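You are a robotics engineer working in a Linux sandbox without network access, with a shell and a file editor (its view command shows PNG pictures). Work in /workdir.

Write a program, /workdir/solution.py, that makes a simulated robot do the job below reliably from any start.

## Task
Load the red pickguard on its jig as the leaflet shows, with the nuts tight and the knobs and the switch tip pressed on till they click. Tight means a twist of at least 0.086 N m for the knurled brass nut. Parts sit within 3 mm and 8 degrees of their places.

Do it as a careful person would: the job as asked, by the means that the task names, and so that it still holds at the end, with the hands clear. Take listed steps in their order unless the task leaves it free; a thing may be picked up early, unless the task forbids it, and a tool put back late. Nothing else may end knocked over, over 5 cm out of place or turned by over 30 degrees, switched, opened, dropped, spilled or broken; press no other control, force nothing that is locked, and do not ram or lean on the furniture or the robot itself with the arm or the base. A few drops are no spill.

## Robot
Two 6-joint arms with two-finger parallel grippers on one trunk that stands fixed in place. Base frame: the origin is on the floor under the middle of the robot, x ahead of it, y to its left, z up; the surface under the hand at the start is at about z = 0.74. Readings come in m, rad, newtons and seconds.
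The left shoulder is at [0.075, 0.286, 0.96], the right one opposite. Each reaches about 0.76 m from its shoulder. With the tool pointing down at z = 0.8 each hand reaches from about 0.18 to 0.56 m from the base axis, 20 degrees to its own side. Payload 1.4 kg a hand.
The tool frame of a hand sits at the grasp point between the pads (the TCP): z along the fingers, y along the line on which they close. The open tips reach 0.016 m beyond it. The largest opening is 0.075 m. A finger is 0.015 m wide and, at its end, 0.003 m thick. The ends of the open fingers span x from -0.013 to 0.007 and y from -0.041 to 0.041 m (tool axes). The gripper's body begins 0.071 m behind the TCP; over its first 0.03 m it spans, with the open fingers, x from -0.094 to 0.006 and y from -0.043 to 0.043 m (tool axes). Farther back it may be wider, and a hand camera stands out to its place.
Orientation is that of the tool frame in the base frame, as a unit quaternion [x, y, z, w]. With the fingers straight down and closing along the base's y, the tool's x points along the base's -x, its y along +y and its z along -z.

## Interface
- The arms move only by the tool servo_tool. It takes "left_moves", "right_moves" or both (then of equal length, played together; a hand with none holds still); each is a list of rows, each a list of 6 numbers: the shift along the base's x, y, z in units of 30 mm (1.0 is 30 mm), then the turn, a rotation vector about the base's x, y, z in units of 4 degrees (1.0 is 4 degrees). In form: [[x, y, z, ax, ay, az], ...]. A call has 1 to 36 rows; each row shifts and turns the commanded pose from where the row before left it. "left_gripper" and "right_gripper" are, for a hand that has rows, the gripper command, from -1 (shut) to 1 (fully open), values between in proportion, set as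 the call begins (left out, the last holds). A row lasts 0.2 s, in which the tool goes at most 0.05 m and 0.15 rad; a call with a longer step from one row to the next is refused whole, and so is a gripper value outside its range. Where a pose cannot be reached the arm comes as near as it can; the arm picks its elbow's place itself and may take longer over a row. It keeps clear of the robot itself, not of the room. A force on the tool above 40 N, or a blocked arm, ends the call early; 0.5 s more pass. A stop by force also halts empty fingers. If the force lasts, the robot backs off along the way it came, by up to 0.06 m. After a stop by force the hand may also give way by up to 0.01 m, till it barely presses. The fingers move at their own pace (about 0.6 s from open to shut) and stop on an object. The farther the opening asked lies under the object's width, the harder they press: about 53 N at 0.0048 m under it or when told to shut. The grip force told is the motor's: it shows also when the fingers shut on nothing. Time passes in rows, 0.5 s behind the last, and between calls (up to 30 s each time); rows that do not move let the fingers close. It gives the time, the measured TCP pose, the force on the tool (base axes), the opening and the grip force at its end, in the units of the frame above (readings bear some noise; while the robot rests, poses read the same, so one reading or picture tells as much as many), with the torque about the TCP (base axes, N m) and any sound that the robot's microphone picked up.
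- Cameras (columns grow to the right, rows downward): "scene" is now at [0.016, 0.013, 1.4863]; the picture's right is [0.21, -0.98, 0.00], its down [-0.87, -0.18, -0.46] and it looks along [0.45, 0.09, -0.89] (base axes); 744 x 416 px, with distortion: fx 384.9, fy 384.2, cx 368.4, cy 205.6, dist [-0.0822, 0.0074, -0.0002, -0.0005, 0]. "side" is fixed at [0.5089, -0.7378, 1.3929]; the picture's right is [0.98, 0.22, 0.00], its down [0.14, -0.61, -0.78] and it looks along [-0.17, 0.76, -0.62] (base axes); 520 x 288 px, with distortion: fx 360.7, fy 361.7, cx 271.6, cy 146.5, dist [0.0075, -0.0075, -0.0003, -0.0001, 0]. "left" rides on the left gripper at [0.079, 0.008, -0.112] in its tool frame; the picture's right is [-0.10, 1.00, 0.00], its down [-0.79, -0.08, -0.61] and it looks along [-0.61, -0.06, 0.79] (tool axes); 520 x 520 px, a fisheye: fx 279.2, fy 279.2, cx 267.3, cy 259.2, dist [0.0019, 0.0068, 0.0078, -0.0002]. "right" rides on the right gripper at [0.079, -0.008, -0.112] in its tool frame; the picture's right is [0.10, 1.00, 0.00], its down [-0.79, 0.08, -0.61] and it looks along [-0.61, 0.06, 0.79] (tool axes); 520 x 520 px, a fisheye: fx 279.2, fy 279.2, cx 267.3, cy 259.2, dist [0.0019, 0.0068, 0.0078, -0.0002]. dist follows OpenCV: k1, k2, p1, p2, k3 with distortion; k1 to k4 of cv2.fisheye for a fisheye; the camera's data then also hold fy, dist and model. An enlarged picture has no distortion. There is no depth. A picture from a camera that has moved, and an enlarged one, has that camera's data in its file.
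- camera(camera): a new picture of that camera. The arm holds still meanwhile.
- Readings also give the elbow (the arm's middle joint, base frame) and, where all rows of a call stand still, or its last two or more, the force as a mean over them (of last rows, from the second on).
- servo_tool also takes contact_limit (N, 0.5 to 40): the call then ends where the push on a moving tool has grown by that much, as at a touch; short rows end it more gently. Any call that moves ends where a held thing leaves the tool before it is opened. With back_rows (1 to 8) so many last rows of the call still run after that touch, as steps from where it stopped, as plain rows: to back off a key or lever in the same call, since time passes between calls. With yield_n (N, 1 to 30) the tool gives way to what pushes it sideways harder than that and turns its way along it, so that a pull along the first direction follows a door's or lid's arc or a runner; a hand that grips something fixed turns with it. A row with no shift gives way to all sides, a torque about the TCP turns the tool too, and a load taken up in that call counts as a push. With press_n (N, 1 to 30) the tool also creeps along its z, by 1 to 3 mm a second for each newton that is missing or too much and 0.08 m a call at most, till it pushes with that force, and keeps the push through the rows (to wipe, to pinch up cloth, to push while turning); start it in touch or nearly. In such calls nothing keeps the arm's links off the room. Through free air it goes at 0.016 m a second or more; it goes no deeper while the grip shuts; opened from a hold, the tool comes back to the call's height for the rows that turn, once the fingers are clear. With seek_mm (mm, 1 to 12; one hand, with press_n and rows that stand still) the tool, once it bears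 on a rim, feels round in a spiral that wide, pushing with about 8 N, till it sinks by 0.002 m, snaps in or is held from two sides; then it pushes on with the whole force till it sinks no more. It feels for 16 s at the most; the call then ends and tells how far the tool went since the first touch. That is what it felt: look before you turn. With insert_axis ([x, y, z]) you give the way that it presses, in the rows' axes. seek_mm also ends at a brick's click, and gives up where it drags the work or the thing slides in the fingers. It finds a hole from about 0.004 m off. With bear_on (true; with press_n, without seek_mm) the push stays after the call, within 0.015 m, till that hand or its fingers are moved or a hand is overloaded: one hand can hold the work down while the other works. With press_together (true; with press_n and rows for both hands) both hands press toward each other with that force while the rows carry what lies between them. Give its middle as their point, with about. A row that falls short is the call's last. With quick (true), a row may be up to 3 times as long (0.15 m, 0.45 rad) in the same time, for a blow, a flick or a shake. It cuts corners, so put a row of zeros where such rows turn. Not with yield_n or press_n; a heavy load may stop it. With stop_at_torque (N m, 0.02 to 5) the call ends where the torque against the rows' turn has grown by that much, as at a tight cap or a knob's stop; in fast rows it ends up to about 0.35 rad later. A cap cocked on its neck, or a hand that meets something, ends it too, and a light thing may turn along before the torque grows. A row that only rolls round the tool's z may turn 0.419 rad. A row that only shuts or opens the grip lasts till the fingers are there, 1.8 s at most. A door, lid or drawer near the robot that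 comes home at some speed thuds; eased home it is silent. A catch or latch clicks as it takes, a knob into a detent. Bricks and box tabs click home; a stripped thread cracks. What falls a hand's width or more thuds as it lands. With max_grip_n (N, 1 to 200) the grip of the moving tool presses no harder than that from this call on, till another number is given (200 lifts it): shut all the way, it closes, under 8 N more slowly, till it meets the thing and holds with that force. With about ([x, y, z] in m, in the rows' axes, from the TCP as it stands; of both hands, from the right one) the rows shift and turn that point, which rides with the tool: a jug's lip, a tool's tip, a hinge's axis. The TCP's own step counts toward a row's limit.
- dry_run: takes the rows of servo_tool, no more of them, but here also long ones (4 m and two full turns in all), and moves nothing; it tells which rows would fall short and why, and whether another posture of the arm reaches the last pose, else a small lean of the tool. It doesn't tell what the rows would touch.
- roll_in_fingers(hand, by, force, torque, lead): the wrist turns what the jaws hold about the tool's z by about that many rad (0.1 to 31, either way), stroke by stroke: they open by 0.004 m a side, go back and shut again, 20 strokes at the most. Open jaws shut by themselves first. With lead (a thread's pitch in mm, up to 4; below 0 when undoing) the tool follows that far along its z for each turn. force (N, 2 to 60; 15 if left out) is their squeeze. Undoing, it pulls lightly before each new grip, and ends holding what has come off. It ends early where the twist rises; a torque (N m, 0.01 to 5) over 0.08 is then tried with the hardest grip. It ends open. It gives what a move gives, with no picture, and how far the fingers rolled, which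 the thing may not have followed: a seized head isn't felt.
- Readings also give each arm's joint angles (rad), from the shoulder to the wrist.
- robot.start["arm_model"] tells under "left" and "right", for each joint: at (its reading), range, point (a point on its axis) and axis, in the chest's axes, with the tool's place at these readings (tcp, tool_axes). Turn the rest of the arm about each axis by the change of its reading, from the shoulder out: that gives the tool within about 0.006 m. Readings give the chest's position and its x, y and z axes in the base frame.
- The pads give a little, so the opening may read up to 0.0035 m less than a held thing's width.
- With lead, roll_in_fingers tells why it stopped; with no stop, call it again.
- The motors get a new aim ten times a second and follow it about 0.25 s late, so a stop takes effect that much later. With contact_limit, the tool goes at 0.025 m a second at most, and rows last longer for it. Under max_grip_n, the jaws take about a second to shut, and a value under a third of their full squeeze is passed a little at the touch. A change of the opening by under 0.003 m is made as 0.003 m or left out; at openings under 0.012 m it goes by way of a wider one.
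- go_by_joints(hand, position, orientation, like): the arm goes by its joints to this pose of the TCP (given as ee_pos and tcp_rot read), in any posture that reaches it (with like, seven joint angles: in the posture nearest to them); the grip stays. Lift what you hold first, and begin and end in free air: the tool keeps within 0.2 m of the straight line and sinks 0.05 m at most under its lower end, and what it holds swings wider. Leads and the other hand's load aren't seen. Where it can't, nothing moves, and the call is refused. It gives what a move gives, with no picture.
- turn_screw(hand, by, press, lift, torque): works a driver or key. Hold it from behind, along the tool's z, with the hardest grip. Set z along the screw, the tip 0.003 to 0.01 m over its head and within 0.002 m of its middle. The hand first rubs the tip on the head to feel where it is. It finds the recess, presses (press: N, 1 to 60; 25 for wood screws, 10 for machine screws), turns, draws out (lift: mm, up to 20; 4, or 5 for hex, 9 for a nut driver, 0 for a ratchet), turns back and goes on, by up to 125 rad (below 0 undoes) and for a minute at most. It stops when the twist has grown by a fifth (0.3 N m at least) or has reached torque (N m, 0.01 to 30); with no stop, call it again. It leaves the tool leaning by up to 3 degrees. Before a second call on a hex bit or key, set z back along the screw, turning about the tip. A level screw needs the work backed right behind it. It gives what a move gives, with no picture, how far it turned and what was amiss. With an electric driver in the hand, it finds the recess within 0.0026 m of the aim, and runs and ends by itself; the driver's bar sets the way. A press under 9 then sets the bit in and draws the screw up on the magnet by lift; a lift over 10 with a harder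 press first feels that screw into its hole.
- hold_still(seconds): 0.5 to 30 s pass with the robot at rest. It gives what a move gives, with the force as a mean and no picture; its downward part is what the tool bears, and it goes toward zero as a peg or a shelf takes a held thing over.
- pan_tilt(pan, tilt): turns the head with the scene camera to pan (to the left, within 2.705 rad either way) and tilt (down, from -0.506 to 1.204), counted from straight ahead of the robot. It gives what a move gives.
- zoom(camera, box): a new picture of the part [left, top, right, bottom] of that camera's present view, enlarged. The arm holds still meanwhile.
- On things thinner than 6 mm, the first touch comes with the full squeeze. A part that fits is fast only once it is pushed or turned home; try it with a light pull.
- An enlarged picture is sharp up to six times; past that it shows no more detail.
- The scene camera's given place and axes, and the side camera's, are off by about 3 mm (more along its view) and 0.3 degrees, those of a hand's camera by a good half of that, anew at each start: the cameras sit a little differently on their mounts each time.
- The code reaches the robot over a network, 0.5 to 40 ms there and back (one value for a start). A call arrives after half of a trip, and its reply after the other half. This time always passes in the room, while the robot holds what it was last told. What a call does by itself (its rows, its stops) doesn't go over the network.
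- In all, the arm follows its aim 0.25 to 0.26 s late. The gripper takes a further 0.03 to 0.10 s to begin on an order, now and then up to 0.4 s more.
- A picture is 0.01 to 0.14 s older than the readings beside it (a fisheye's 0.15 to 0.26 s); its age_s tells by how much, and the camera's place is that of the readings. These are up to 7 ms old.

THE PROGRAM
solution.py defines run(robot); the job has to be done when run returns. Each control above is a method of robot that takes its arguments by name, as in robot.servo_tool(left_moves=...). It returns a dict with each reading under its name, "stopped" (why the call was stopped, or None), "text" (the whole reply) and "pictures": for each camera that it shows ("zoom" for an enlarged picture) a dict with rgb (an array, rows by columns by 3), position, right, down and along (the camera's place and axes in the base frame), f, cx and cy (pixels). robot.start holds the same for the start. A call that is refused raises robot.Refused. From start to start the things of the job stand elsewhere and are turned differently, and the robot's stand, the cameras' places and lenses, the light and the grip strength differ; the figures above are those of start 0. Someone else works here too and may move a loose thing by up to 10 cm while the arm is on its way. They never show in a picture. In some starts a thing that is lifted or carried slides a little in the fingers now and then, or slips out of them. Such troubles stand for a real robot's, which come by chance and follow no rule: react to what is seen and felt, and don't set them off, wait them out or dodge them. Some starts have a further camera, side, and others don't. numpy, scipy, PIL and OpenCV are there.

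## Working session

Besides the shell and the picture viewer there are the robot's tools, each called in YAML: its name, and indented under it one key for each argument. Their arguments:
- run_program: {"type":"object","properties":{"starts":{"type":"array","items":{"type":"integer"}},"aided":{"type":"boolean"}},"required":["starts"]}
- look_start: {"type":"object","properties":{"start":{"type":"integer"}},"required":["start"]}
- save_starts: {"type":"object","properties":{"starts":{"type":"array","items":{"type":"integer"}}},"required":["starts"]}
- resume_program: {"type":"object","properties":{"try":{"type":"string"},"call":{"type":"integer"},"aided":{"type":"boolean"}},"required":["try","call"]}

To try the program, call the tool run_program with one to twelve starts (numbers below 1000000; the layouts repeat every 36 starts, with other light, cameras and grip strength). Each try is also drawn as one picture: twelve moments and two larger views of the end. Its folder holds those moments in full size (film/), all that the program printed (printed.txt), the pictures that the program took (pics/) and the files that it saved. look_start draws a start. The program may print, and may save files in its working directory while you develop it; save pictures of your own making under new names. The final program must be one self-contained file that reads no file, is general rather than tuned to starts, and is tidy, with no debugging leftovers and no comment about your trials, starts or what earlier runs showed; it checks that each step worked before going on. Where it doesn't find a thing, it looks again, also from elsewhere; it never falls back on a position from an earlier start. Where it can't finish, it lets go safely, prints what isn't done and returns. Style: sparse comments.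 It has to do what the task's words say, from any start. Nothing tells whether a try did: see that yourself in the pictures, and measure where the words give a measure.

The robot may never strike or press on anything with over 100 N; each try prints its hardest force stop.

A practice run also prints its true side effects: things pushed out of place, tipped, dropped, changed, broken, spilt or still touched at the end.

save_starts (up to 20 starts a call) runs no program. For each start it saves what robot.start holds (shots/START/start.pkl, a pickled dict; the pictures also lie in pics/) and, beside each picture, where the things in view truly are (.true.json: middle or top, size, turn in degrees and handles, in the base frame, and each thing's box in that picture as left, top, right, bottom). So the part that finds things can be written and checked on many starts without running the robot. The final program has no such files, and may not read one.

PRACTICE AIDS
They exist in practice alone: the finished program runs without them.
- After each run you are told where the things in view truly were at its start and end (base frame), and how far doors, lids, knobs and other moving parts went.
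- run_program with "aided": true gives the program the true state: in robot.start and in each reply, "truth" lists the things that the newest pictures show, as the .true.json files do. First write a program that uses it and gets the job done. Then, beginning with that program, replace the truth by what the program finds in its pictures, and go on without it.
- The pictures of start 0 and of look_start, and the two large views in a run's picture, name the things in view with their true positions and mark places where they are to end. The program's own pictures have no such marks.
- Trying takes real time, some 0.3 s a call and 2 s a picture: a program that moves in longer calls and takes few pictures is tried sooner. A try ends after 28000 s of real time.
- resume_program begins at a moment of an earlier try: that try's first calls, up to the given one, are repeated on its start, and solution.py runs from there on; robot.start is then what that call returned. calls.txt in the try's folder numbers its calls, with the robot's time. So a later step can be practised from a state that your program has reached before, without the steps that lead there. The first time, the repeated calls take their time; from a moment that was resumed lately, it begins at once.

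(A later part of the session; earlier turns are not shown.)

```bash
cd /workdir/dev; cat p6_arm.py p7_plan.py
```

```text
FULL_OPENING = 0.075
STIFFNESS = np.array([80.0, 80.0, 80.0, 10.0, 10.0, 10.0])
SLACK = np.array([2.3, 0.7, 0.3, 0.3, 1.0, 0.5]) * 1e-3
MOST_LEAD = np.array([4, 6, 6, 30, 30, 15]) * 1e-3
# Calibration: joint offsets, the root's displacement, the camera's displacement, sag for each N m.
MODEL_MEAN = np.r_[np.zeros(18), 0, 0.7, 0.7, 5, 20, 0] * 1e-3
MODEL_SIGMA = np.r_[30, 30, 30, 60, 60, 60, 10, 10, 10, 12, 12, 12, 2, 2, 2, 3.5, 3.5, 3.5, 0.1, 0.5, 0.7, 4, 15, 0.1] * 1e-3


class Failed(Exception):
    pass


def eased(q0, q1, side, step=0.035, turn=0.11):
    """Joint values along a straight way in joint space, slow at both ends."""
    probes = [fk(side, q0 + (q1 - q0) * s) for s in np.linspace(0, 1, 7)]
    gaps = np.array([difference(a, b) for a, b in zip(probes, probes[1:])])
    n = 6 * max(np.linalg.norm(gaps[:, :3], axis=1).max() / step, np.linalg.norm(gaps[:, 3:], axis=1).max() / turn)
    speeds = np.ones(int(np.ceil(n)) + 2)
    speeds[[0, -1]], speeds[-2] = 0.3, 0.7
    return [q0 + (q1 - q0) * s for s in np.cumsum(speeds) / speeds.sum()]


class Arm:
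    """One arm: its readings, where they put the hand in the workplace, and moves that allow for friction."""

    def __init__(self, robot, side):
        self.robot, self.side = robot, side
        self.model, self.drift = MODEL_MEAN.copy(), np.eye(4)
        self.play, self.bias, self.drag = np.zeros(6), np.zeros(6), np.zeros(6)
        self.q = None
        self.read(robot.start)
        self.aim, self.lost = fk(side, self.q), True
        self.opening, self.calm, self.lead = FULL_OPENING, True, np.zeros(6)

    def read(self, reply):
        j = np.array(reply[self.side + "_joint angles"])[[0, 1, 3, 4, 5, 6]] - [0, 0, 0, 0, PI / 2, 0]
        q = j * ([-1, 1, 1, 1, 1, 1] if self.side == "left" else [1, 1, 1, 1, -1, -1])
        T, J = fk(self.side, q), jacobian(self.side, q)
        turn = Rotation.from_quat(reply[self.side + "_tcp_rot"]).as_matrix() @ T[:3, :3].T
        miss = np.r_[reply[self.side + "_ee_pos"] - T[:3, 3], rotvec(turn)]
        spread = np.diag([0.01, 0.01, 0.01, 1.5, 1.5, 1.5])
        self.note(q + J.T @ np.linalg.solve(J @ J.T + spread, miss))
        self.width, self.reply = reply[self.side + "_width"], reply
        return reply

    def note(self, q):
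        if self.q is not None:
            self.play = np.clip(self.play + q - self.q, -SLACK, SLACK)
        self.q = q

    def true_pose(self, q, play, model):
        bent = q - play + model[:6] + model[18:] * gravity_torque(self.side, q)
        return self.root(model) @ fk(self.side, bent)

    def root(self, model):
        return self.drift @ pose(ARM_ROOT[self.side]) @ nudge(model[6:12]) @ pose(-ARM_ROOT[self.side])

    def tool(self, q=None):
        return self.true_pose(self.q if q is None else q, self.play, self.model)

    def rough_joints(self, T):
        return ik(self.side, inv(self.root(self.model)) @ T) - self.model[:6] - self.model[18:] * [0, 9, 5, 0.5, 0, 0]

    def joints(self, T):
        q = ik(self.side, inv(self.root(self.model)) @ T) - self.model[:6]
        if not np.isfinite(q).all():
            raise Failed("a pose is out of reach")
        q = q - self.model[18:] * gravity_torque(self.side, q)
        return q + np.clip(self.play + q - self.q, -SLACK, SLACK)

    def friction(self, q):
        load = np.abs(gravity_torque(self.side, q))
        return np.array([3.0, 1.3 * load[1], 8.0, 3.5 + 5 * load[3], 5.0, 5.0]) * 1e-3 + self.drag

    def resync(self):
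        """Makes the commanded pose known again, and takes off any push."""
        self.aim, self.lost = fk(self.side, self.q + self.bias), False
        self.read(self.robot.go_by_joints(hand=self.side, position=self.aim[:3, 3].tolist(),
                                          orientation=Rotation.from_matrix(self.aim[:3, :3]).as_quat().tolist()))

    def rows(self, aims):
        rows = []
        for q in aims:
            T = fk(self.side, np.clip(q, JOINT_LOW + 0.002, JOINT_HIGH - 0.002))
            row = np.r_[(T[:3, 3] - self.aim[:3, 3]) / 0.03, rotvec(T[:3, :3] @ self.aim[:3, :3].T) / np.radians(4)]
            parts = int(max(norm(row[:3]) / 1.6, norm(row[3:]) / 2.1)) + 1
            rows += [(row.round(9) / parts).tolist()] * parts
            self.aim = T
        return rows

    def send(self, aims, still=0, **options):
        """Plays joint aims; tells whether all of them ran."""
        if self.lost:
            self.resync()
        rows, self.calm = self.rows(aims) + [[0.0] * 6] * still, still > 1 or not aims
        for i in range(0, len(rows), 36):
            reply = self.read(self.robot.servo_tool(**{self.side + "_moves": rows[i:i + 36]}, **options))
            if reply["stopped"] or any("out of reach" in key for key in reply):
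                self.lost = True
                return False
        return True

    def follow(self, path, push=None, still=0, **options):
        """Goes through these joint values, each joint led by its friction; push adds a force row by row."""
        if self.lost:
            self.resync()
        aims, before, start = [], self.q, self.q
        for i, q in enumerate(path):
            way = np.clip((q - before) / 0.0006, -1, 1) * (np.abs(path[-1] - start) + 4 * np.abs(q - before) > 0.002)
            aims.append(q + way * self.friction(q) + self.bias + (0 if push is None else push[i]))
            before = q
        for q in path[:-1]:
            self.note(q)
        done = self.send(aims, still, **options)
        if done and push is None:
            self.learn(aims[-1], way, 0.08)
        return done

    def learn(self, aim, way, rate):
        miss = np.clip(aim - self.q - way * self.friction(self.q) - self.bias, -0.008, 0.008) * (np.abs(way) == 1)
        self.bias = np.clip(self.bias + rate * miss, -0.02, 0.02)
        self.drag = np.clip(self.drag + rate * miss * way, -0.002, 0.008)

    def step(self, change, growth=0.0015):
        """One small move of some joints; the others rest in the middle of their friction."""
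        way, before = np.sign(change), self.q
        self.lead = np.where(self.lead * way > 0, self.lead, 0)
        self.send([self.q + change + way * 0.85 * self.friction(self.q) + self.bias + self.lead])
        stuck = (self.q - before) * way < 0.3 * np.abs(change)
        self.lead = np.clip(self.lead + growth * way * stuck, -MOST_LEAD, MOST_LEAD) * np.where(stuck, 1, 0.5)

    def line(self, T, step=0.012):
        A = self.tool()
        shift, turn = T[:3, 3] - A[:3, 3], rotvec(T[:3, :3] @ A[:3, :3].T)
        speeds = np.ones(int(max(norm(shift) / step, norm(turn) / 0.08)) + 2)
        speeds[-1] = 0.4
        return [self.joints(pose(A[:3, 3] + s * shift, rot(s * turn) @ A[:3, :3])) for s in np.cumsum(speeds) / speeds.sum()]

    def move(self, T, step=0.012, **options):
        if not self.follow(self.line(T, step), **options) or norm((self.tool() - T)[:3, 3]) > 0.012:
            raise Failed("the %s arm was stopped" % self.side)

    def settle(self, goal, hold=np.eye(4), within=0.001, reach=0.02, rise=0.0, tries=6):
        """Small steps of shoulder and wrist till a frame held by the hand is at goal; gives what is left.

        reach weighs the heading. With rise, it stops that high, where the shoulder alone would carry it on to goal."""
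        for attempt in range(tries + 1):
            P, J = self.tool() @ hold, jacobian(self.side, self.q, hold[:3, 3])
            miss = np.r_[goal[:3, 3] - P[:3, 3], rotvec(goal[:3, :3] @ P[:3, :3].T)[2] * (reach > 0)]
            slope = J[:2, 1] / J[2, 1] * (rise > 0)
            miss[:3] -= np.r_[slope * miss[2], -rise]
            error = max(norm(miss[:2]), abs(miss[3]) * reach)
            level = abs(miss[2]) < max(0.4 * rise, within)
            if (level and error < within) or attempt == tries:
                return error
            J = np.vstack([J[:2] - np.outer(slope, J[2]), J[2], J[5]])
            joints, aims = ([3, 4, 5], [0, 1, 3]) if level else ([1, 3, 4, 5], [0, 1, 2, 3])
            change = np.zeros(6)
            change[joints] = np.linalg.solve(J[np.ix_(aims, joints)], miss[aims])
            self.step(change * (np.abs(change) * [0, 0.5, 0, 0.25, 0.18, reach] > 0.5 * within))

    def feel(self, goal, hold, reach, sink, tries=12):
        """Lowers a held frame lightly onto goal's level and slides it toward goal; tells whether it sank in."""
        for _ in range(tries):
            P, J = self.tool() @ hold, jacobian(self.side, self.q, hold[:3, 3])
            miss = np.r_[goal[:3, 3] - P[:3, 3], rotvec(goal[:3, :3] @ P[:3, :3].T)[2] * (reach > 0)]
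            if miss[2] > sink:
                return True
            miss[:2] -= J[:2, 1] / J[2, 1] * min(miss[2], 0)
            change = np.zeros(6)
            change[3:] = np.linalg.solve(J[[0, 1, 5], 3:], miss[[0, 1, 3]])
            change *= np.abs(change) * [0, 0, 0, 0.25, 0.18, reach] > 0.00015
            change[1] = (miss[2] - sink - 0.001) / J[2, 1]
            self.step(change, 0.003)
        return goal[2, 3] - (self.tool() @ hold)[2, 3] > sink

    def yielding(self, force, point, torque=(0, 0, 0)):
        """How far the joints' aims must lie beyond the joints for a point of the tool to push with this force."""
        return jacobian(self.side, self.q, point).T @ np.r_[force, torque] / STIFFNESS

    def grip_options(self, opening):
        self.opening = float(np.clip(opening, 0, FULL_OPENING))
        return {self.side + "_gripper": 2 * self.opening / FULL_OPENING - 1}

    def grip(self, opening, **options):
        self.send([], still=1, **self.grip_options(opening), **options)

    def picture(self, point, radius):
        """An enlarged picture of a ball round a point, with the camera's true pose."""
        if not self.calm:
            self.send([], still=1)
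        lens = self.lens()
        local = apply(inv(lens.T), point)
        half = float(np.clip(lens.f[0] * np.arctan2(radius, norm(local)), 42, 200))
        u, v = np.clip(lens.pixels(local), half, lens.w - half)
        reply = self.robot.zoom(camera=self.side, box=[u - half, v - half, u + half, v + half])
        if self.side + "_ee_pos" in reply:
            self.read(reply)
        view = View(reply["pictures"]["zoom"])
        view.arm, view.mount, view.width = self, inv(fk(self.side, self.q)) @ view.T, self.width
        view.q, view.play = self.q, self.play
        self.place_view(view)
        return view

    def mount_error(self, model):
        return pose(CAMERA_PLACE) @ nudge(model[12:18]) @ pose(-CAMERA_PLACE)

    def place_view(self, view):
        view.tool = self.true_pose(view.q, view.play, self.model)
        view.T = view.tool @ self.mount_error(self.model) @ view.mount

    def lens(self, tool=None):
        view = View(self.robot.start["pictures"][self.side])
        first = pose(self.robot.start[self.side + "_ee_pos"],
                     Rotation.from_quat(self.robot.start[self.side + "_tcp_rot"]).as_matrix())
        view.T = (self.tool() if tool is None else tool) @ self.mount_error(self.model) @ inv(first) @ view.T
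        return view

    def calibrate(self, sightings):
        """Fits the model to pictures: each gives a known pose as seen from the camera, and how sure that is."""
        def misses(model):
            out = [(model - MODEL_MEAN) / MODEL_SIGMA]
            for view, seen, anchor, weight in sightings:
                camera = self.true_pose(view.q, view.play, model) @ self.mount_error(model) @ view.mount
                out.append(weight @ difference(camera @ seen, anchor))
            return np.concatenate(out)

        self.model = least_squares(misses, self.model, x_scale=MODEL_SIGMA, loss="soft_l1", f_scale=2.0, max_nfev=8).x
        return float(np.sqrt(np.mean(misses(self.model) ** 2)))


CAMERA_PLACE = np.array([0.079, 0.0, -0.112])


CELL = 0.001
MAP_LOW, MAP_SIZE = np.array([0.0, -0.75]), (1000, 1600)
SLAB_LOW, SLAB_HIGH = np.array([-0.3, -0.435, 0.798]), np.array([0.163, 0.435, 0.863])
HAND_FAR = np.linalg.norm(HAND[:, [0, 2]] - [2, 16], axis=1) * MM
LEANS = np.radians([-30, -22, -12, 0, 12, 22, 32, 42, 50])
HOVER = 0.028


def map_cells(xy):
    return np.round((np.asarray(xy)[..., :2] - MAP_LOW) / CELL).astype(np.int32)


class Relief:
    """The heights of all that stands on the table, and copies of them that are widened by some mm."""

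    def __init__(self, ground, things):
        self.heights = ground.copy()
        for thing in things:
            for solid in thing.shape.solids:
                corners = apply(thing.pose, solid.corners)
                cells = map_cells(corners)
                low = np.clip(cells.min(0), 0, MAP_SIZE)
                patch = self.heights[low[0]:cells[:, 0].max() + 1, low[1]:cells[:, 1].max() + 1]
                if patch.size:
                    mask = cv2.fillConvexPoly(np.zeros(patch.shape, np.uint8), cv2.convexHull((cells - low)[:, ::-1].astype(np.int32)), 1)
                    patch[mask > 0] = np.maximum(patch[mask > 0], corners[:, 2].max())
        self.widened = {}

    def height(self, pts, spread):
        if spread not in self.widened:
            self.widened[spread] = cv2.dilate(self.heights, cv2.getStructuringElement(cv2.MORPH_ELLIPSE, (2 * spread + 1,) * 2))
        cells = np.clip(map_cells(pts), 0, np.array(MAP_SIZE) - 1)
        return self.widened[spread][cells[..., 0], cells[..., 1]]

    def room(self, tools, opening, spread=2):
        """How far each of these hands could sink before it comes too near to anything."""
        pts = hand_in(tools, opening)
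        near = HAND_FAR < 0.045
        gaps = [pts[:, part, 2] - self.height(pts[:, part], s) - 0.05 * np.maximum(HAND_FAR[part] - 0.012, 0)
                for part, s in ((near, spread), (~near, spread + 6))]
        return np.minimum(gaps[0].min(1), gaps[1].min(1))


def hand_in(tools, opening):
    pts = np.einsum("nij,pj->npi", tools[:, :3, :3], HAND[:, :3] * MM) + tools[:, None, :3, 3]
    return pts + (np.reshape(opening, (-1, 1)) * HAND[:, 3])[..., None] * tools[:, None, :3, 1]


def slab_gap(arm, tools, opening):
    """Distance from the robot's own platform, by the worse of the true pose and the read one."""
    def gaps_of(poses, openings):
        pts = hand_in(poses, openings)
        outside = np.maximum(SLAB_LOW - pts, pts - SLAB_HIGH)
        return (np.linalg.norm(np.maximum(outside, 0), axis=-1) + np.minimum(outside.max(-1), 0)).min(1)

    opening, gaps = np.broadcast_to(opening, len(tools)), np.full(len(tools), 0.1)
    near = np.flatnonzero(tools[:, 0, 3] < 0.38)
    gaps[near] = gaps_of(tools[near], opening[near])
    near = np.flatnonzero((gaps > 0) & (gaps < 0.035))
    if len(near):
        read = np.array([fk(arm.side, q) for q in np.nan_to_num(arm.rough_joints(tools[near]))])
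        gaps[near] = np.minimum(gaps[near], gaps_of(read, opening[near]))
    return gaps


HOME = np.array([0, 0.2, 1.55, 1.2, 0, 0])
PARKED = {"left": np.array([1.9, 0.2, 1.55, 1.39, 0, 0]), "right": np.array([-1.9, 0.2, 1.55, 1.39, 0, 0])}


def finger_pose(point, direction, lean):
    """The tool's pose with its lowest corner at point's height and the fingertips' middle over point."""
    R = rot_y(-lean) @ DOWN
    side = np.c_[FINGER_SIDE[:, 0], np.zeros(len(FINGER_SIDE)), FINGER_SIDE[:, 1]] @ R.T
    rim = np.vstack([np.linspace(side[i - 1], side[i], 60) for i in range(3)])
    tip = rim[rim[:, 2] < rim[:, 2].min() + 3.5]
    turn = rot_z(direction - PI / 2)
    return pose(point - turn @ [(tip[:, 0].min() + tip[:, 0].max()) / 2, 0, tip[:, 2].min()] * MM, turn @ R)


Grasps = namedtuple("Grasps", "poses widths leans costs")


def upright_grasps(kind):
    """Tool poses in the axes of an upright part."""
    rows = []
    for grip in kind.grips:
        for direction in np.radians(grip.directions):
            for place in grip.places:
                for lean in LEANS:
                    T = finger_pose(np.r_[place, grip.tips] * MM, direction, lean)
                    rows.append((T, grip.width * MM, lean, grip.cost + 0.01 * norm(np.subtract(place, grip.places[0])) + 0.6 * (lean - 0.1) ** 2))
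    return Grasps(*map(np.array, zip(*rows)))


def gape(width):
    return np.minimum(width + 0.014, FULL_OPENING)


def ease(arm, tools, widths, relief, rise=HOVER):
    """The cost of bringing the hand down to each of these poses; infinite where it can't be done."""
    shape = tools.shape[:-2]
    tools, opening = tools.reshape(-1, 4, 4), np.broadcast_to(gape(widths), shape).ravel()
    above = pose((0, 0, rise)) @ tools
    margin = np.minimum(joint_margin(arm.rough_joints(tools)), joint_margin(arm.rough_joints(above)))
    cost = np.full(len(tools), np.inf)
    for chunk in np.array_split(np.flatnonzero(margin > 0.035), 1 + len(tools) // 4000):
        chunk = chunk[relief.room(tools[chunk], opening[chunk]) > -0.0005]
        gap = np.minimum(slab_gap(arm, tools[chunk], opening[chunk]), slab_gap(arm, above[chunk], opening[chunk]))
        tight = relief.room(tools[chunk], opening[chunk], 6) < -0.0005
        cost[chunk] = (np.where(gap > 0.005, 0, np.inf) + 40 * np.maximum(0.02 - gap, 0) + 0.6 * tight
                       + 5 * np.maximum(0.2 - margin[chunk], 0))
    return cost.reshape(shape)


Leg = namedtuple("Leg", "arm grasp width goal final")


def plan_legs(arms, grasps, start, goals, spots, relief, last=None, depth=3):
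    """The cheapest first carry on the way from start to one of the goals, by way of spots on the table.

    last(arm) gives an extra cost for each goal and grasp of the final carry."""
    def costs(poses):
        return np.array([ease(arm, poses[:, None] @ grasps.poses, grasps.widths, relief) for arm in arms])

    at_start, at_goal = costs(start[None])[:, 0], costs(goals)
    if last:
        at_goal = at_goal + np.array([last(arm) for arm in arms])
    finish = at_goal.min(1) + grasps.costs
    direct = at_start + finish
    a, g = np.unravel_index(direct.argmin(), direct.shape)
    best = (direct[a, g], Leg(arms[a], grasps.poses[g], grasps.widths[g], goals[at_goal[a, :, g].argmin()], True))
    if best[0] > 1.0 and len(spots):
        at_spot = costs(spots) + 0.5 * grasps.costs
        remaining = (at_spot + finish[:, None]).min((0, 2))
        for _ in range(depth - 2):
            onward = (at_spot + remaining[:, None]).min(1)
            remaining = np.minimum(remaining, 1.2 + (at_spot + onward[:, None]).min((0, 2)))
        total = 1.2 + at_start[:, None] + at_spot + remaining[:, None]
        a, s, g = np.unravel_index(total.argmin(), total.shape)
        if total[a, s, g] < best[0]:
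            best = (total[a, s, g], Leg(arms[a], grasps.poses[g], grasps.widths[g], spots[s], False))
    return best[1] if np.isfinite(best[0]) else None


def route(arm, goal, relief, opening, load=None):
    """Joint values from where the arm is to goal, over whatever stands between; load is points in the tool's axes."""
    def lifted(q, rise):
        T = arm.tool(q)
        inward = unit(np.r_[ARM_ROOT[arm.side][:2] - T[:2, 3], 0])
        for pull in (0.0, 0.3, -0.5, 0.8):
            raised_q = arm.rough_joints(shifted(T, rise * (inward * pull + [0, 0, 1]))) - arm.rough_joints(T) + q
            if joint_margin(raised_q) > 0.02 and slab_gap(arm, arm.tool(raised_q)[None], opening)[0] > 0.005:
                return raised_q
        return q

    def spare(a, b):
        tools = np.array([arm.tool(a + (b - a) * s) for s in np.linspace(0, 1, int(np.abs(b - a).max() / 0.025) + 2)])
        room = relief.room(tools, opening, 8).min()
        if load is not None:
            pts = np.einsum("nij,pj->npi", tools[:, :3, :3], load) + tools[:, None, :3, 3]
            room = min(room, (pts[..., 2] - relief.height(pts, 8)).min())
        return min(room, 2 * slab_gap(arm, tools, opening).min())

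    ways = [[lifted(arm.q, rise), lifted(goal, rise)] for rise in (0, 0.012, 0.025, 0.045, 0.07, 0.1, 0.14)]
    for a, b in ways[2::2]:
        middle = np.r_[(a[0] + b[0]) / 2, HOME[1:4] + [0.15, 0, -0.2], (a[4:] + b[4:]) / 2]
        ways += [[a, middle, b], [a, np.r_[a[0], middle[1:4], a[4:]], np.r_[b[0], middle[1:4], b[4:]], b]]
    best = (-np.inf, None)
    for way in ways:
        room = min(spare(a, b) for a, b in zip(way, way[1:]))
        if room > best[0] + 0.001:
            best = (room, way)
        if room > 0.012:
            break
    if best[0] < 0:
        raise Failed("there is no clear way for the %s arm" % arm.side)
    stops = [arm.q] + best[1] + [goal]
    return [q for a, b in zip(stops, stops[1:]) if np.abs(b - a).max() > 1e-4 for q in eased(a, b, arm.side)] or [goal]
```

```bash
cd /workdir/dev; cat p8_job.py d_log.py d_spy.py d_truth.py d_x1.py d_sw.py
```

```text
# Each step: kind, where on the jig, and in mm the height of its base when home and where it first touches.
Step = namedtuple("Step", "kind spot seat entry")
STEPS = ([Step(COIL, spot, -8.0, 0.0) for spot in COIL_SPOTS] + [Step(COVER, spot, -3.2, 11.0) for spot in COIL_SPOTS]
         + [Step(POT, spot, -8.0, 0.0) for spot in POT_SPOTS] + [Step(SWITCH, SWITCH_SPOT, -24.0, 0.0)]
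         + [Step(GUARD, (0, 0, 0), 5.0, 27.6)])


def above(T, height):
    return shifted(T, [0, 0, height])


class Job:
    def __init__(self, robot):
        self.robot = robot
        self.arms = [Arm(robot, side) for side in SIDES]
        self.active, self.load, self.hold = None, None, None
        self.loose, self.mounted, self.ground = [], [], None

    def things(self):
        return self.mounted + self.loose

    def relief(self, without=None):
        return Relief(self.ground, [thing for thing in self.things() if thing is not without and thing is not self.load])

    def park(self):
        arm, self.active = self.active, None
        if arm:
            arm.drift = np.eye(4)
            if not arm.follow(route(arm, PARKED[arm.side], self.relief(), arm.opening)):
                self.active = arm
                raise Failed("the %s arm was stopped on its way" % arm.side)

    def travel(self, arm, T, opening=None):
        if self.active is not arm:
            self.park()
            self.active = arm
        load = apply(self.hold, self.load.shape.corners) if self.load else None
        widest = arm.width if self.load else max(arm.opening, opening or 0)
        path = route(arm, arm.joints(T), self.relief(), widest, load)
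        if not arm.follow(path, still=3, **({} if opening is None else arm.grip_options(opening))):
            raise Failed("the %s arm was stopped on its way" % arm.side)

    def fit_mounted(self, view, point, shift, turn, reach=0.0, reaches=(8, 5, 3, 2.5)):
        """Fits the jig with what is on it to a picture; the pose that it gives is that of point."""
        frame = pose(point)

        def edges(view, T):
            seen = [carried(visible_edges(view, thing, thing.pose, self.things()), inv(frame) @ thing.pose) for thing in self.mounted]
            return np.vstack(seen)

        samples, start = edges(view, frame), frame
        if reach:
            tries = [above(turned(frame, a, point), h) for a in np.arange(-2, 3) * turn / 2 for h in (-0.7 * reach, 0, 0.7 * reach)]
            start = best_shift(view, tries, lambda *_: samples, 2.2 * reach, 4)[1]
        return fit_pose([view], lambda *_: samples, frame if start is None else start, frame, [shift] * 3 + [turn] * 3, reaches)

    def calibrate(self, arm):
        """Looks at the jig from many sides to learn where this arm's hand truly is."""
        rng, centre, relief = np.random.default_rng(1), self.jig.pose[:3, 3], self.relief()
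        points = centre + rng.uniform([-0.1, -0.07, 0], [0.06, 0.07, 0], (3000, 3))
        turns = Rotation.from_euler("ZYZ", rng.uniform([-PI, 0, -PI], [PI, 0.9, PI], (3000, 3))).as_matrix() @ DOWN
        tools = np.array([pose(p - R @ (CAMERA_PLACE + d * np.array([-0.48, 0, 0.88])), R)
                          for p, R, d in zip(points, turns, rng.uniform(0.2, 0.3, 3000))])
        q = arm.rough_joints(tools)
        keep = np.flatnonzero((joint_margin(q) > 0.12) & (q[:, 2] > 0.9) & (tools[:, 2, 2] * 0.88 - tools[:, 2, 0] * 0.48 < -0.55))
        keep = keep[(relief.room(tools[keep], 0.075, 25) > 0.04) & (slab_gap(arm, tools[keep], 0.075) > 0.03)]
        chosen = [keep[np.abs(q[keep, 4:]).sum(1).argmin()]]
        while len(chosen) < 9:
            gaps = np.linalg.norm((q[keep, None] - q[chosen]) * [3, 1.5, 1, 1, 1, 0.7], axis=-1).min(1)
            chosen.append(keep[gaps.argmax()])
        sightings, here = [], q[chosen[0]]
        while chosen:
            i = chosen.pop(int(np.abs(q[chosen] - here).max(1).argmin()))
            here = q[i]
            try:
                self.travel(arm, tools[i], FULL_OPENING)
            except Failed:
                continue
            view = arm.picture(points[i], 0.12)
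            sure = len(sightings) >= 3
            fit = self.fit_mounted(view, points[i], 0.03, 0.03 if sure else 0.11, 0.006 if sure else 0.018, (18, 12, 8, 5, 3, 2.5))
            if fit.support > 0.45 and fit.count > 80:
                spread = np.linalg.inv(fit.info + np.eye(6)) + np.diag([0.0003] * 3 + [0.0015] * 3) ** 2
                sightings.append((view, inv(view.T) @ fit.pose, pose(points[i]), np.linalg.inv(np.linalg.cholesky(spread))))
                misfit = arm.calibrate(sightings)
        if len(sightings) < 5 or misfit > 2.5:
            raise Failed("the %s hand's camera can't make out the jig" % arm.side)

    def see_loose(self, arm, thing):
        """Looks at a thing from above and corrects its pose; tells whether it is there."""
        view = arm.picture(thing.centre(), thing.shape.radius + 0.016)

        def edges(view, T):
            return visible_edges(view, thing, T, self.things())

        turns = (-0.06, 0, 0.06) if thing.kind.period else (0,)
        start = best_shift(view, [turned(thing.pose, a, thing.centre()) for a in turns], edges, 0.009)[1]
        if start is None:
            return False
        fit = fit_pose([view], edges, start, start, world_prior(start, [0.005, 0.005, 0.001], [0.006, 0.006, 0.1]), (10, 7, 5, 3, 2.5))
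        if fit.support > 0.25:
            thing.pose = fit.pose
        return fit.support > 0.25

    def see_held(self, view, first=False):
        """Corrects where the part lies in the fingers."""
        thing, frame = self.load, view.tool @ pose((0, 0, 0.01))
        inner = inv(frame) @ view.tool @ self.hold

        def edges(view, T):
            return carried(visible_edges(view, thing, T @ inner, self.things()), inner)

        fit = fit_pose([view], edges, frame, frame, [0.0007] * 3 + [0.02] * 3, (18, 13, 9, 6, 4, 2.5) if first else (8, 5, 3, 2.5))
        thing.pose = fit.pose @ inner
        self.hold = inv(view.tool) @ thing.pose
        return fit

    def refit(self, view, thing, shift=0.001, turn=0.02):
        """Corrects the place and heading of a part that stands on the jig."""
        fit = fit_pose([view], lambda view, T: visible_edges(view, thing, T, self.things()), thing.pose, thing.pose,
                       world_prior(thing.pose, [shift, shift, 0.00005], [0.0005, 0.0005, turn]), (7, 5, 3, 2.5))
        if fit.support > 0.4 and fit.count > 20:
            thing.pose = fit.pose

    def sight(self, arm, point, radius, target=None):
        """One picture that ties the hand to the jig, and the held part to the hand."""
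        view = arm.picture(point, radius)
        if self.load:
            self.load.pose = view.tool @ self.hold
        fit = self.fit_mounted(view, point, 0.002, 0.004, reaches=(18, 12, 8, 5, 3, 2.5))
        if fit.support < 0.3:
            raise Failed("the jig can't be made out")
        arm.drift = pose(point) @ inv(fit.pose) @ arm.drift
        arm.place_view(view)
        if self.load:
            self.see_held(view)
        if target:
            self.refit(view, target)
        return view

    def free_spots(self, thing, relief):
        x, y = np.meshgrid(np.arange(-0.19, 0.2, 0.01), np.arange(-0.35, 0.33, 0.01))
        pts = np.c_[x.ravel(), y.ravel()] + self.jig.pose[:2, 3]
        taken = (relief.heights > TABLE + 0.002).astype(np.uint8)
        cells = map_cells(pts)
        room = cv2.distanceTransform(1 - taken, cv2.DIST_L2, 5)[cells[:, 0], cells[:, 1]] * CELL
        room = np.minimum(room, 0.06) * (pts[:, 0] > SLAB_HIGH[0] + 0.05) - np.linalg.norm(thing.shape.corners[:, :2], axis=1).max()
        spots = []
        while room.max() > 0.005 and len(spots) < 16:
            spots.append(pts[room.argmax()])
            room[np.linalg.norm(pts - spots[-1], axis=1) < 0.07] = 0
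        turns = np.arange(0, thing.kind.period or 0.1, PI / 12 if thing.kind.period == PI else PI / 6)
        return np.array([flat_pose(x, y, TABLE, a) for x, y in spots for a in turns])

    def pick(self, leg, thing):
        arm = leg.arm
        self.travel(arm, above(thing.pose @ leg.grasp, HOVER), gape(leg.width))
        expected = thing.pose
        if not self.see_loose(arm, thing):
            raise Failed("the %s is not where it was" % thing.kind.name)
        T = thing.pose @ leg.grasp
        top = apply(thing.pose, thing.shape.corners)[:, 2].max()
        tips = hand_in(T[None], 0)[0, :, 2].min()
        if leg.width > 0.06:
            arm.move(above(T, top - tips + 0.004))
            arm.settle(above(T, top - tips + 0.004))
            self.see_loose(arm, thing)
            T = thing.pose @ leg.grasp
            arm.settle(above(T, top - tips + 0.004), within=0.0007)
        arm.move(above(T, 0.004), 0.008)
        arm.move(T)
        arm.settle(T)
        arm.grip(0)
        if not leg.width - 0.004 < arm.width < leg.width + 0.002:
            raise Failed("the fingers did not close on the %s" % thing.kind.name)
        hold = inv(arm.tool()) @ thing.pose
        self.load, self.hold = thing, shifted(hold, [0, inv(leg.grasp)[1, 3] - hold[1, 3], 0])
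        arm.move(above(arm.tool(), HOVER), still=2)
        self.see_held(arm.picture(apply(arm.tool() @ self.hold, thing.shape.centre), thing.shape.radius + 0.008), True)

    def let_go(self, arm, height=HOVER):
        self.load.pose = arm.tool() @ self.hold
        arm.follow([arm.q])
        arm.grip(arm.width + 0.011)
        self.load = None
        arm.move(above(arm.tool(), height), 0.008, still=2)

    def set_down(self, arm, goal):
        thing = self.load
        self.travel(arm, above(goal, HOVER) @ inv(self.hold))
        arm.move(above(goal, 0.003) @ inv(self.hold), 0.008)
        path = arm.line(above(goal, -0.002) @ inv(self.hold), 0.003)
        arm.follow(path)
        self.let_go(arm)
        thing.pose = flat_pose(*thing.pose[:2, 3], TABLE, yaw_of(thing.pose))

    def descend(self, arm, level, force):
        """Straight down till the part's base is at this level, with a push."""
        T = arm.tool()
        depth = (T @ self.hold)[2, 3] - level
        path = [arm.joints(above(T, -d)) for d in np.linspace(0, depth, int(depth / 0.003) + 3)[1:]]
        arm.follow(path, np.outer(np.linspace(0, 1, len(path)), arm.yielding([0, 0, -force], self.hold[:3, 3])), still=2)

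    def insert(self, arm, step, seat):
        thing, depth = self.load, (step.entry - step.seat) * MM
        target = self.beneath(step, seat)
        relative = inv(target.pose) @ seat if target else None
        reach, radius = thing.shape.radius if thing.kind.period else 0.0, thing.shape.radius + 0.035
        goal = above(seat, depth)
        self.travel(arm, above(goal, 0.02) @ inv(self.hold))
        arm.move(above(goal, 0.009) @ inv(self.hold), still=2)
        self.sight(arm, goal[:3, 3], radius, target)
        for offset in (0, 0.4, -0.4, 0, 0.8, -0.8, 0, 0):
            arm.settle(goal, self.hold, 0.0008, reach, 0.003)
            view = self.sight(arm, goal[:3, 3], radius, target)
            seat = target.pose @ relative if target else seat
            goal = above(seat, depth)
            aim = shifted(goal, unit((goal[:3, 3] - view.T[:3, 3]) * [1, 1, 0]) * offset * MM)
            arm.settle(aim, self.hold, 0.0004, reach, 0.002, 8)
            if arm.feel(aim, self.hold, reach, 0.002):
                self.descend(arm, seat[2, 3] - 0.001, 1.5)
                drift = arm.drift
                self.sight(arm, goal[:3, 3], radius)
                arm.drift = drift
                if goal[2, 3] - thing.pose[2, 3] > 0.6 * depth:
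                    break
            arm.move(above(goal, 0.005) @ inv(self.hold))
        else:
            raise Failed("the %s does not go in" % thing.kind.name)
        self.let_go(arm)
        thing.pose = seat
        view = self.sight(arm, seat[:3, 3], radius)
        fit = fit_pose([view], lambda view, T: visible_edges(view, thing, T, self.things()), seat, seat, [0.002] * 3 + [0.03] * 3)
        self.refit(view, thing)
        self.loose.remove(thing)
        self.mounted.append(thing)

    def beneath(self, step, seat):
        """The part that this one goes onto."""
        near = [thing for thing in self.mounted[1:] if thing.kind is not GUARD and norm(thing.pose[:2, 3] - seat[:2, 3]) < 0.005]
        return near[0] if near else None

    def lay_guard(self, arm, step, seat):
        thing, point = self.load, apply(seat, [-0.04, 0.02, 0.02])
        self.travel(arm, above(seat, 0.045) @ inv(self.hold))
        self.sight(arm, point, 0.2)
        for height, within in ((0.034, 0.001), (0.027, 0.0006), (0.017, 0.0006), (0.012, 0.0004)):
            arm.move(above(seat, height) @ inv(self.hold), 0.004, still=2)
            self.sight(arm, point, 0.2)
            inner = pose((-0.03, -0.02, 0))
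            arm.settle(above(seat, height) @ inner, self.hold @ inner, within, 0.1)
            self.sight(arm, point, 0.2)
        arm.move(above(seat, -0.002) @ inv(self.hold), 0.002, still=2)
        self.sight(arm, point, 0.2)
        self.let_go(arm)
        thing.pose = seat
        view = self.sight(arm, point, 0.2)
        fit = fit_pose([view], lambda view, T: visible_edges(view, thing, T, self.things()), seat, seat, [0.004] * 3 + [0.05] * 3, (18, 12, 8, 5, 3, 2.5))
        thing.pose = fit.pose
        self.loose.remove(thing)
        self.mounted.append(thing)

    def do(self, step):
        seat = self.jig.pose @ flat_pose(step.spot[0] * MM, step.spot[1] * MM, step.seat * MM, np.radians(step.spot[2]))
        spare = max(0.0, 1 - step.seat - min(grip.tips for grip in step.kind.grips)) * MM
        goals = np.array([seat @ pose((0, 0, spare), rot_z(a)) for a in np.arange(0, 2 * PI - 0.01, step.kind.period or PI / 12)])
        thing = min((thing for thing in self.loose if thing.kind is step.kind), key=lambda thing: thing.pose[0, 3])
        grasps = upright_grasps(step.kind)
        for _ in range(4):
            relief = Relief(self.ground, [other for other in self.things() if other not in (thing, self.beneath(step, seat))])
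            leg = plan_legs(self.arms, grasps, thing.pose, goals, self.free_spots(thing, relief), relief)
            if leg is None:
                raise Failed("the %s is out of reach" % step.kind.name)
            leg.arm.drift = np.eye(4)
            self.pick(leg, thing)
            if leg.final:
                return (self.lay_guard if step.kind is GUARD else self.insert)(leg.arm, step, above(leg.goal, -spare))
            self.set_down(leg.arm, leg.goal)

    def scene_view(self, box=None):
        reply = self.robot.camera(camera="scene") if box is None else self.robot.zoom(camera="scene", box=[float(b) for b in box])
        return View(reply["pictures"]["scene" if box is None else "zoom"])

    def find_jig(self):
        self.robot.pan_tilt(pan=0.12, tilt=1.05)
        wide = self.scene_view()
        self.jig = Thing(JIG, flat_pose(0.45, 0.1, JIG_TOP, 0))
        flat = level_view([wide], JIG_TOP, (0.1, -0.5), (0.85, 0.7), 0.0015)
        start = best_shift(flat, [turned(self.jig.pose, a, self.jig.centre()) for a in np.arange(-5, 6) * 0.03],
                           lambda *_: JIG.shape.edges, 0.35, 2)[1]
        views = []
        for dx in (-0.08, 0.08):
            u, v = wide.project(apply(start, [dx, 0, 0]))
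            views.append(self.scene_view([u - 84, v - 47, u + 84, v + 47]))
        fit = fit_pose(views, lambda *_: JIG.shape.edges, start, start, [0.01, 0.01, 0.01, 0.008, 0.008, 0.03], (16, 12, 8, 5, 3, 2.5))
        if fit.support < 0.4:
            raise Failed("the jig is not in view")
        self.jig.pose = flat_pose(*fit.pose[:2, 3], JIG_TOP, yaw_of(fit.pose))
        self.scene_error = self.jig.pose @ inv(fit.pose)
        self.mounted = [self.jig]

    def prepare(self):
        for arm in self.arms:
            arm.follow(eased(arm.q, PARKED[arm.side], arm.side))
        self.find_jig()
        self.survey()
        for arm in self.arms:
            self.calibrate(arm)


# ---- development harness ----
import pickle, time, traceback, functools, os
np.set_printoptions(precision=1, suppress=True, linewidth=220)
class Tap:
    def __init__(s, robot):
        s._r = robot; s.start = robot.start; s.Refused = robot.Refused; s.log = []; s.t = 0; s.truth = robot.start.get('truth'); s.n0 = 0
    def __getattr__(s, name):
        def call(**kw):
            r = getattr(s._r, name)(**kw); s.t = r.get('time', s.t); s.truth = r.get('truth') or s.truth
            d = {k: v for k, v in r.items() if k not in ('pictures', 'truth')}
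            d['pictures'] = {c: {k: v for k, v in p.items() if k != 'rgb'} for c, p in r.get('pictures', {}).items()}
            s.log.append((name, kw, d))
            odd = [l for l in r.get('text', '').split('\n') if not l.startswith(('left_', 'right_', 'time', 'chest', 'head', 'left joints', 'right joints', 'stops so far'))]
            if odd and name not in ('zoom', 'camera', 'dry_run'): say('!', name, ' | '.join(odd)[:330])
            return r
        return call
TAP = None; LINES = []; MARKS = []; SAVED = {}
def say(*a):
    LINES.append('%d %.0f ' % (TAP.n0 + len(TAP.log), TAP.t) + ' '.join(str(x) for x in a))
def mm(v): return (np.asarray(v) * 1000).round(1).tolist()
def dd(A, B): d = np.r_[B[:3, 3] - A[:3, 3], rotvec(B[:3, :3] @ A[:3, :3].T)]; return '%s %s' % (mm(d[:3]), np.degrees(d[3:]).round(1).tolist())
_fit_pose = fit_pose
def fit_pose(views, edges, start, prior, *a, **k):
    f = _fit_pose(views, edges, start, prior, *a, **k)
    import sys; who = sys._getframe(1).f_code.co_name
    if who not in QUIET:
        say('   fit', who, 'sup %.2f n %d' % (f.support, f.count), dd(prior, f.pose))
        for v in views:
            if getattr(v, 'call', None): MARKS.append((v.call, who, v.project(apply(f.pose, edges(v, f.pose)[:, :3])).astype(np.float32)))
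    return f
QUIET = set()
_init = View.__init__
def _vinit(s, data):
    _init(s, data); s.call = len(TAP.log) if TAP and list(data.get('along')) != [0, 0, -1] else None
View.__init__ = _vinit
def spy(cls, name, text):
    f = getattr(cls, name)
    @functools.wraps(f)
    def g(s, *a, **k):
        n = len(TAP.log); r = f(s, *a, **k); say('  ', name, '(%d)' % (len(TAP.log) - n), text(s, r, *a, **k)); return r
    setattr(cls, name, g)
def snapshot(job):
    st = dict(job.__dict__); st.pop('robot'); st.pop('ground', None)
    class P(pickle.Pickler):
        def persistent_id(s, o):
            if isinstance(o, Tap): return ('tap',)
            if isinstance(o, Kind): return ('kind', o.name)
            if isinstance(o, Shape): return ('shape', [k.name for k in KINDS if k.shape is o][0])
            if isinstance(o, Arm) and not s.inner: return ('arm', o.side, {k: v for k, v in o.__dict__.items() if k not in ('robot', 'reply')})
            if isinstance(o, Thing): return ('thing', id(o), o.kind.name, {k: v for k, v in o.__dict__.items() if k not in ('kind', 'shape')})
    import io; b = io.BytesIO(); p = P(b); p.inner = False; st['ground'] = cv2.imencode('.png', np.clip((job.ground - 0.7) * 1e4, 0, 60000).astype(np.uint16))[1]; p.dump(st); SAVED[TAP.n0 + len(TAP.log)] = b.getvalue()
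def restore(job, blob):
    import io; seen = {}
    class U(pickle.Unpickler):
        def persistent_load(s, p):
            K = {k.name: k for k in KINDS}
            if p[0] == 'tap': return TAP
            if p[0] == 'kind': return K[p[1]]
            if p[0] == 'shape': return K[p[1]].shape
            if p[0] == 'arm':
                if p[1] not in seen: a = seen[p[1]] = Arm(TAP, p[1]); a.__dict__.update(p[2])
                return seen[p[1]]
            if p[1] not in seen: t = seen[p[1]] = Thing(K[p[2]], None); t.__dict__.update(p[3])
            return seen[p[1]]
    job.__dict__.update(U(io.BytesIO(blob)).load()); job.ground = (cv2.imdecode(job.ground, -1) * 1e-4 + 0.7).astype(np.float32)
KINDS = (JIG, GUARD, COIL, COVER, POT, SWITCH, NUT, KNOB, TIP)
def harness(robot, main):
    global TAP
    TAP = Tap(robot); t0 = time.time(); c0 = time.process_time()
    try: main(TAP)
    except BaseException: say('CRASH', traceback.format_exc()[-1500:]); print(LINES[-1][-150:])
    finally:
        say('real %.0f cpu %.0f' % (time.time() - t0, time.process_time() - c0)); print(LINES[-1])
        if type(robot).__name__ != 'Replay':
            open('trace.txt', 'w').write('\n'.join(LINES) + '\n')
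            pickle.dump(dict(start=robot.start, first=TAP.start, n0=TAP.n0, log=TAP.log, marks=MARKS, saved=SAVED), open('log.pkl', 'wb'))
spy(Arm,'calibrate',lambda s,r,*a:'%.2f %s'%(r,(s.model*1000).round(0).astype(int).tolist() if len(a[0])>7 else ''))
spy(Arm,'settle',lambda s,r,T,hold=np.eye(4),*a,**k:'err %s at %s'%(mm(r),dd(T,s.tool()@hold)))
spy(Arm,'move',lambda s,r,T,*a,**k:dd(T,s.tool()))
spy(Arm,'grip',lambda s,r,*a,**k:mm(s.width))
spy(Job,'descend',lambda s,r,arm,level,*a:'above %s F %s'%(mm((arm.tool()@s.hold)[2,3]-level),arm.reply[arm.side+'_ft_force']))
_feel=Arm.feel
def feel(s,goal,hold,*a,**k):
    st=Arm.step; T=[]
    def step(s,*a): st(s,*a); T.append('%.1f,%.1f,%.1f'%tuple(((s.tool()@hold)-goal)[:3,3]*1000))
    Arm.step=step
    try: r=_feel(s,goal,hold,*a,**k)
    finally: Arm.step=st
    say('   feel',r,' '.join(T),dd(goal,s.tool()@hold).split('] ')[1]); return r
Arm.feel=feel
spy(Job,'sight',lambda s,r,arm,p,*a:('part-point %s'%mm(s.load.pose[:3,3]-p)+' %.1f'%np.degrees(wrap(yaw_of(s.load.pose),PI/18)) if s.load.kind is not GUARD else 'guard '+dd(s.jig.pose,s.load.pose)) if s.load else '')
_pick=Job.pick
def pick(s,leg,thing):
    say('PICK',thing.kind.name,leg.arm.side,mm(thing.pose[:3,3]),'w',mm(leg.width),'lean %.0f'%np.degrees(np.arcsin(-leg.grasp[2,0])),'final' if leg.final else 'via %s'%mm(leg.goal[:2,3])); _pick(s,leg,thing)
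Job.pick=pick
def relocate(self,truth):
    K={'coil':COIL,'cover':COVER,'potentiometer':POT,'switch':SWITCH,'nut':NUT,'knob':KNOB,'pickguard':GUARD}; seen=set(); self.loose=[]
    for t in truth:
        k=K.get(t['name'].split()[-1]); key=tuple(t['centre'])
        if k is None or key in seen or (t['foot_top_z'][0]>0.745 and any(m.kind is k and norm(m.pose[:2,3]-key[:2])<0.008 for m in self.mounted)): continue
        seen.add(key); T=flat_pose(*t['centre'][:2],t['foot_top_z'][0],np.radians(t['yaw']+(90 if k is GUARD else 0)))
        if t['tilt']>5: say('TILTED',t)
        if k is POT: T=T@pose((-0.003,0,0))
        self.loose.append(Thing(k,self.scene_error@T)); self.loose[-1].pose=flat_pose(*self.loose[-1].pose[:2,3],T[2,3],yaw_of(T))
def recover(job):
    arm=job.active
    if arm:
        if job.load and arm.width>0.003:
            job.set_down(arm,job.free_spots(job.load,job.relief())[0]@pose(R=np.eye(3)) if 0 else min(job.free_spots(job.load,job.relief()),key=lambda T:norm(T[:2,3]-ARM_ROOT[arm.side][:2]-[0.33,0])+abs(wrap(yaw_of(T)-yaw_of(arm.tool()@job.hold)))))
        else:
            job.load=None; arm.resync(); arm.grip(arm.width+0.008); arm.move(above(arm.tool(),0.03))
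    job.park(); job.scene_view(); relocate(job,job.robot.truth)
def survey(self):
    J=self.jig.pose[:3,3]; g=np.full(MAP_SIZE,TABLE,np.float32)
    X,Y=np.meshgrid(np.arange(MAP_SIZE[0])*CELL+MAP_LOW[0]-J[0],np.arange(MAP_SIZE[1])*CELL+MAP_LOW[1]-J[1],indexing='ij')
    g[Y<-0.43]=TABLE+0.05; g[(Y<-0.42)&(X>0.11)]=TABLE+0.11; g[(Y>0.39)&(X>0.05)]=TABLE+0.08; g[(Y>0.39)&(X<=0.05)]=TABLE+0.012
    g[(X>-0.185)&(X<-0.153)&(Y>-0.31)&(Y<-0.158)]=TABLE+0.014
    L=(abs(Y)<0.21)&(X>0.15); g[L]=(TABLE+np.minimum((X-0.15)*2,0.3))[L]; g[X>0.365]=1.4; g[X<-0.225]=TABLE+0.003
    self.ground=g; relocate(self,self.robot.start['truth']+self.robot.truth)
    say('jig',mm(J),dd(self.jig.pose,inv(self.scene_error)@self.jig.pose),len(self.loose))
Job.survey=survey
def main(robot):
    job=Job(robot); job.prepare()
    for step in STEPS:
        snapshot(job); say('STEP',step.kind.name,step.spot)
        for k in range(3):
            try: job.do(step); break
            except Failed as e:
                say('FAILED',e); print(e)
                if 'out of reach' in str(e) or step.kind is GUARD or k==2: return
                recover(job)
    snapshot(job)
def run(robot): harness(robot,main)
def swing(arm,T,axis,angle,force,step=0.14,**o):
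    n=int(abs(angle)/step)+2; sp=np.ones(n); sp[[0,-1]]=0.4
    path=[arm.joints(turned(T,a,axis)) for a in angle*np.cumsum(sp)/sp.sum()]
    point=apply(inv(T),axis)
    push=np.array([jacobian(arm.side,q,point).T@np.r_[0,0,-force,0,0,0]/STIFFNESS*min(1,(i+1)/3) for i,q in enumerate(path)]) if force else None
    ok=arm.follow(path,push,still=3,**o); G=turned(T,angle,axis)
    say('swing',ok,'%.2f'%angle,dd(G,arm.tool()),'M',arm.reply[arm.side+'_moment'],'F',arm.reply[arm.side+'_ft_force'],'w',mm(arm.width),arm.reply[arm.side+'_grip_force'])
def room(arm,T,axis,sign):
    a=sign*np.arange(1,90)*0.05
    m=joint_margin(arm.rough_joints(np.array([turned(T,x,axis) for x in a])))
    return a[max(0,np.argmax(np.r_[m,-1]<0.06)-1)]
```

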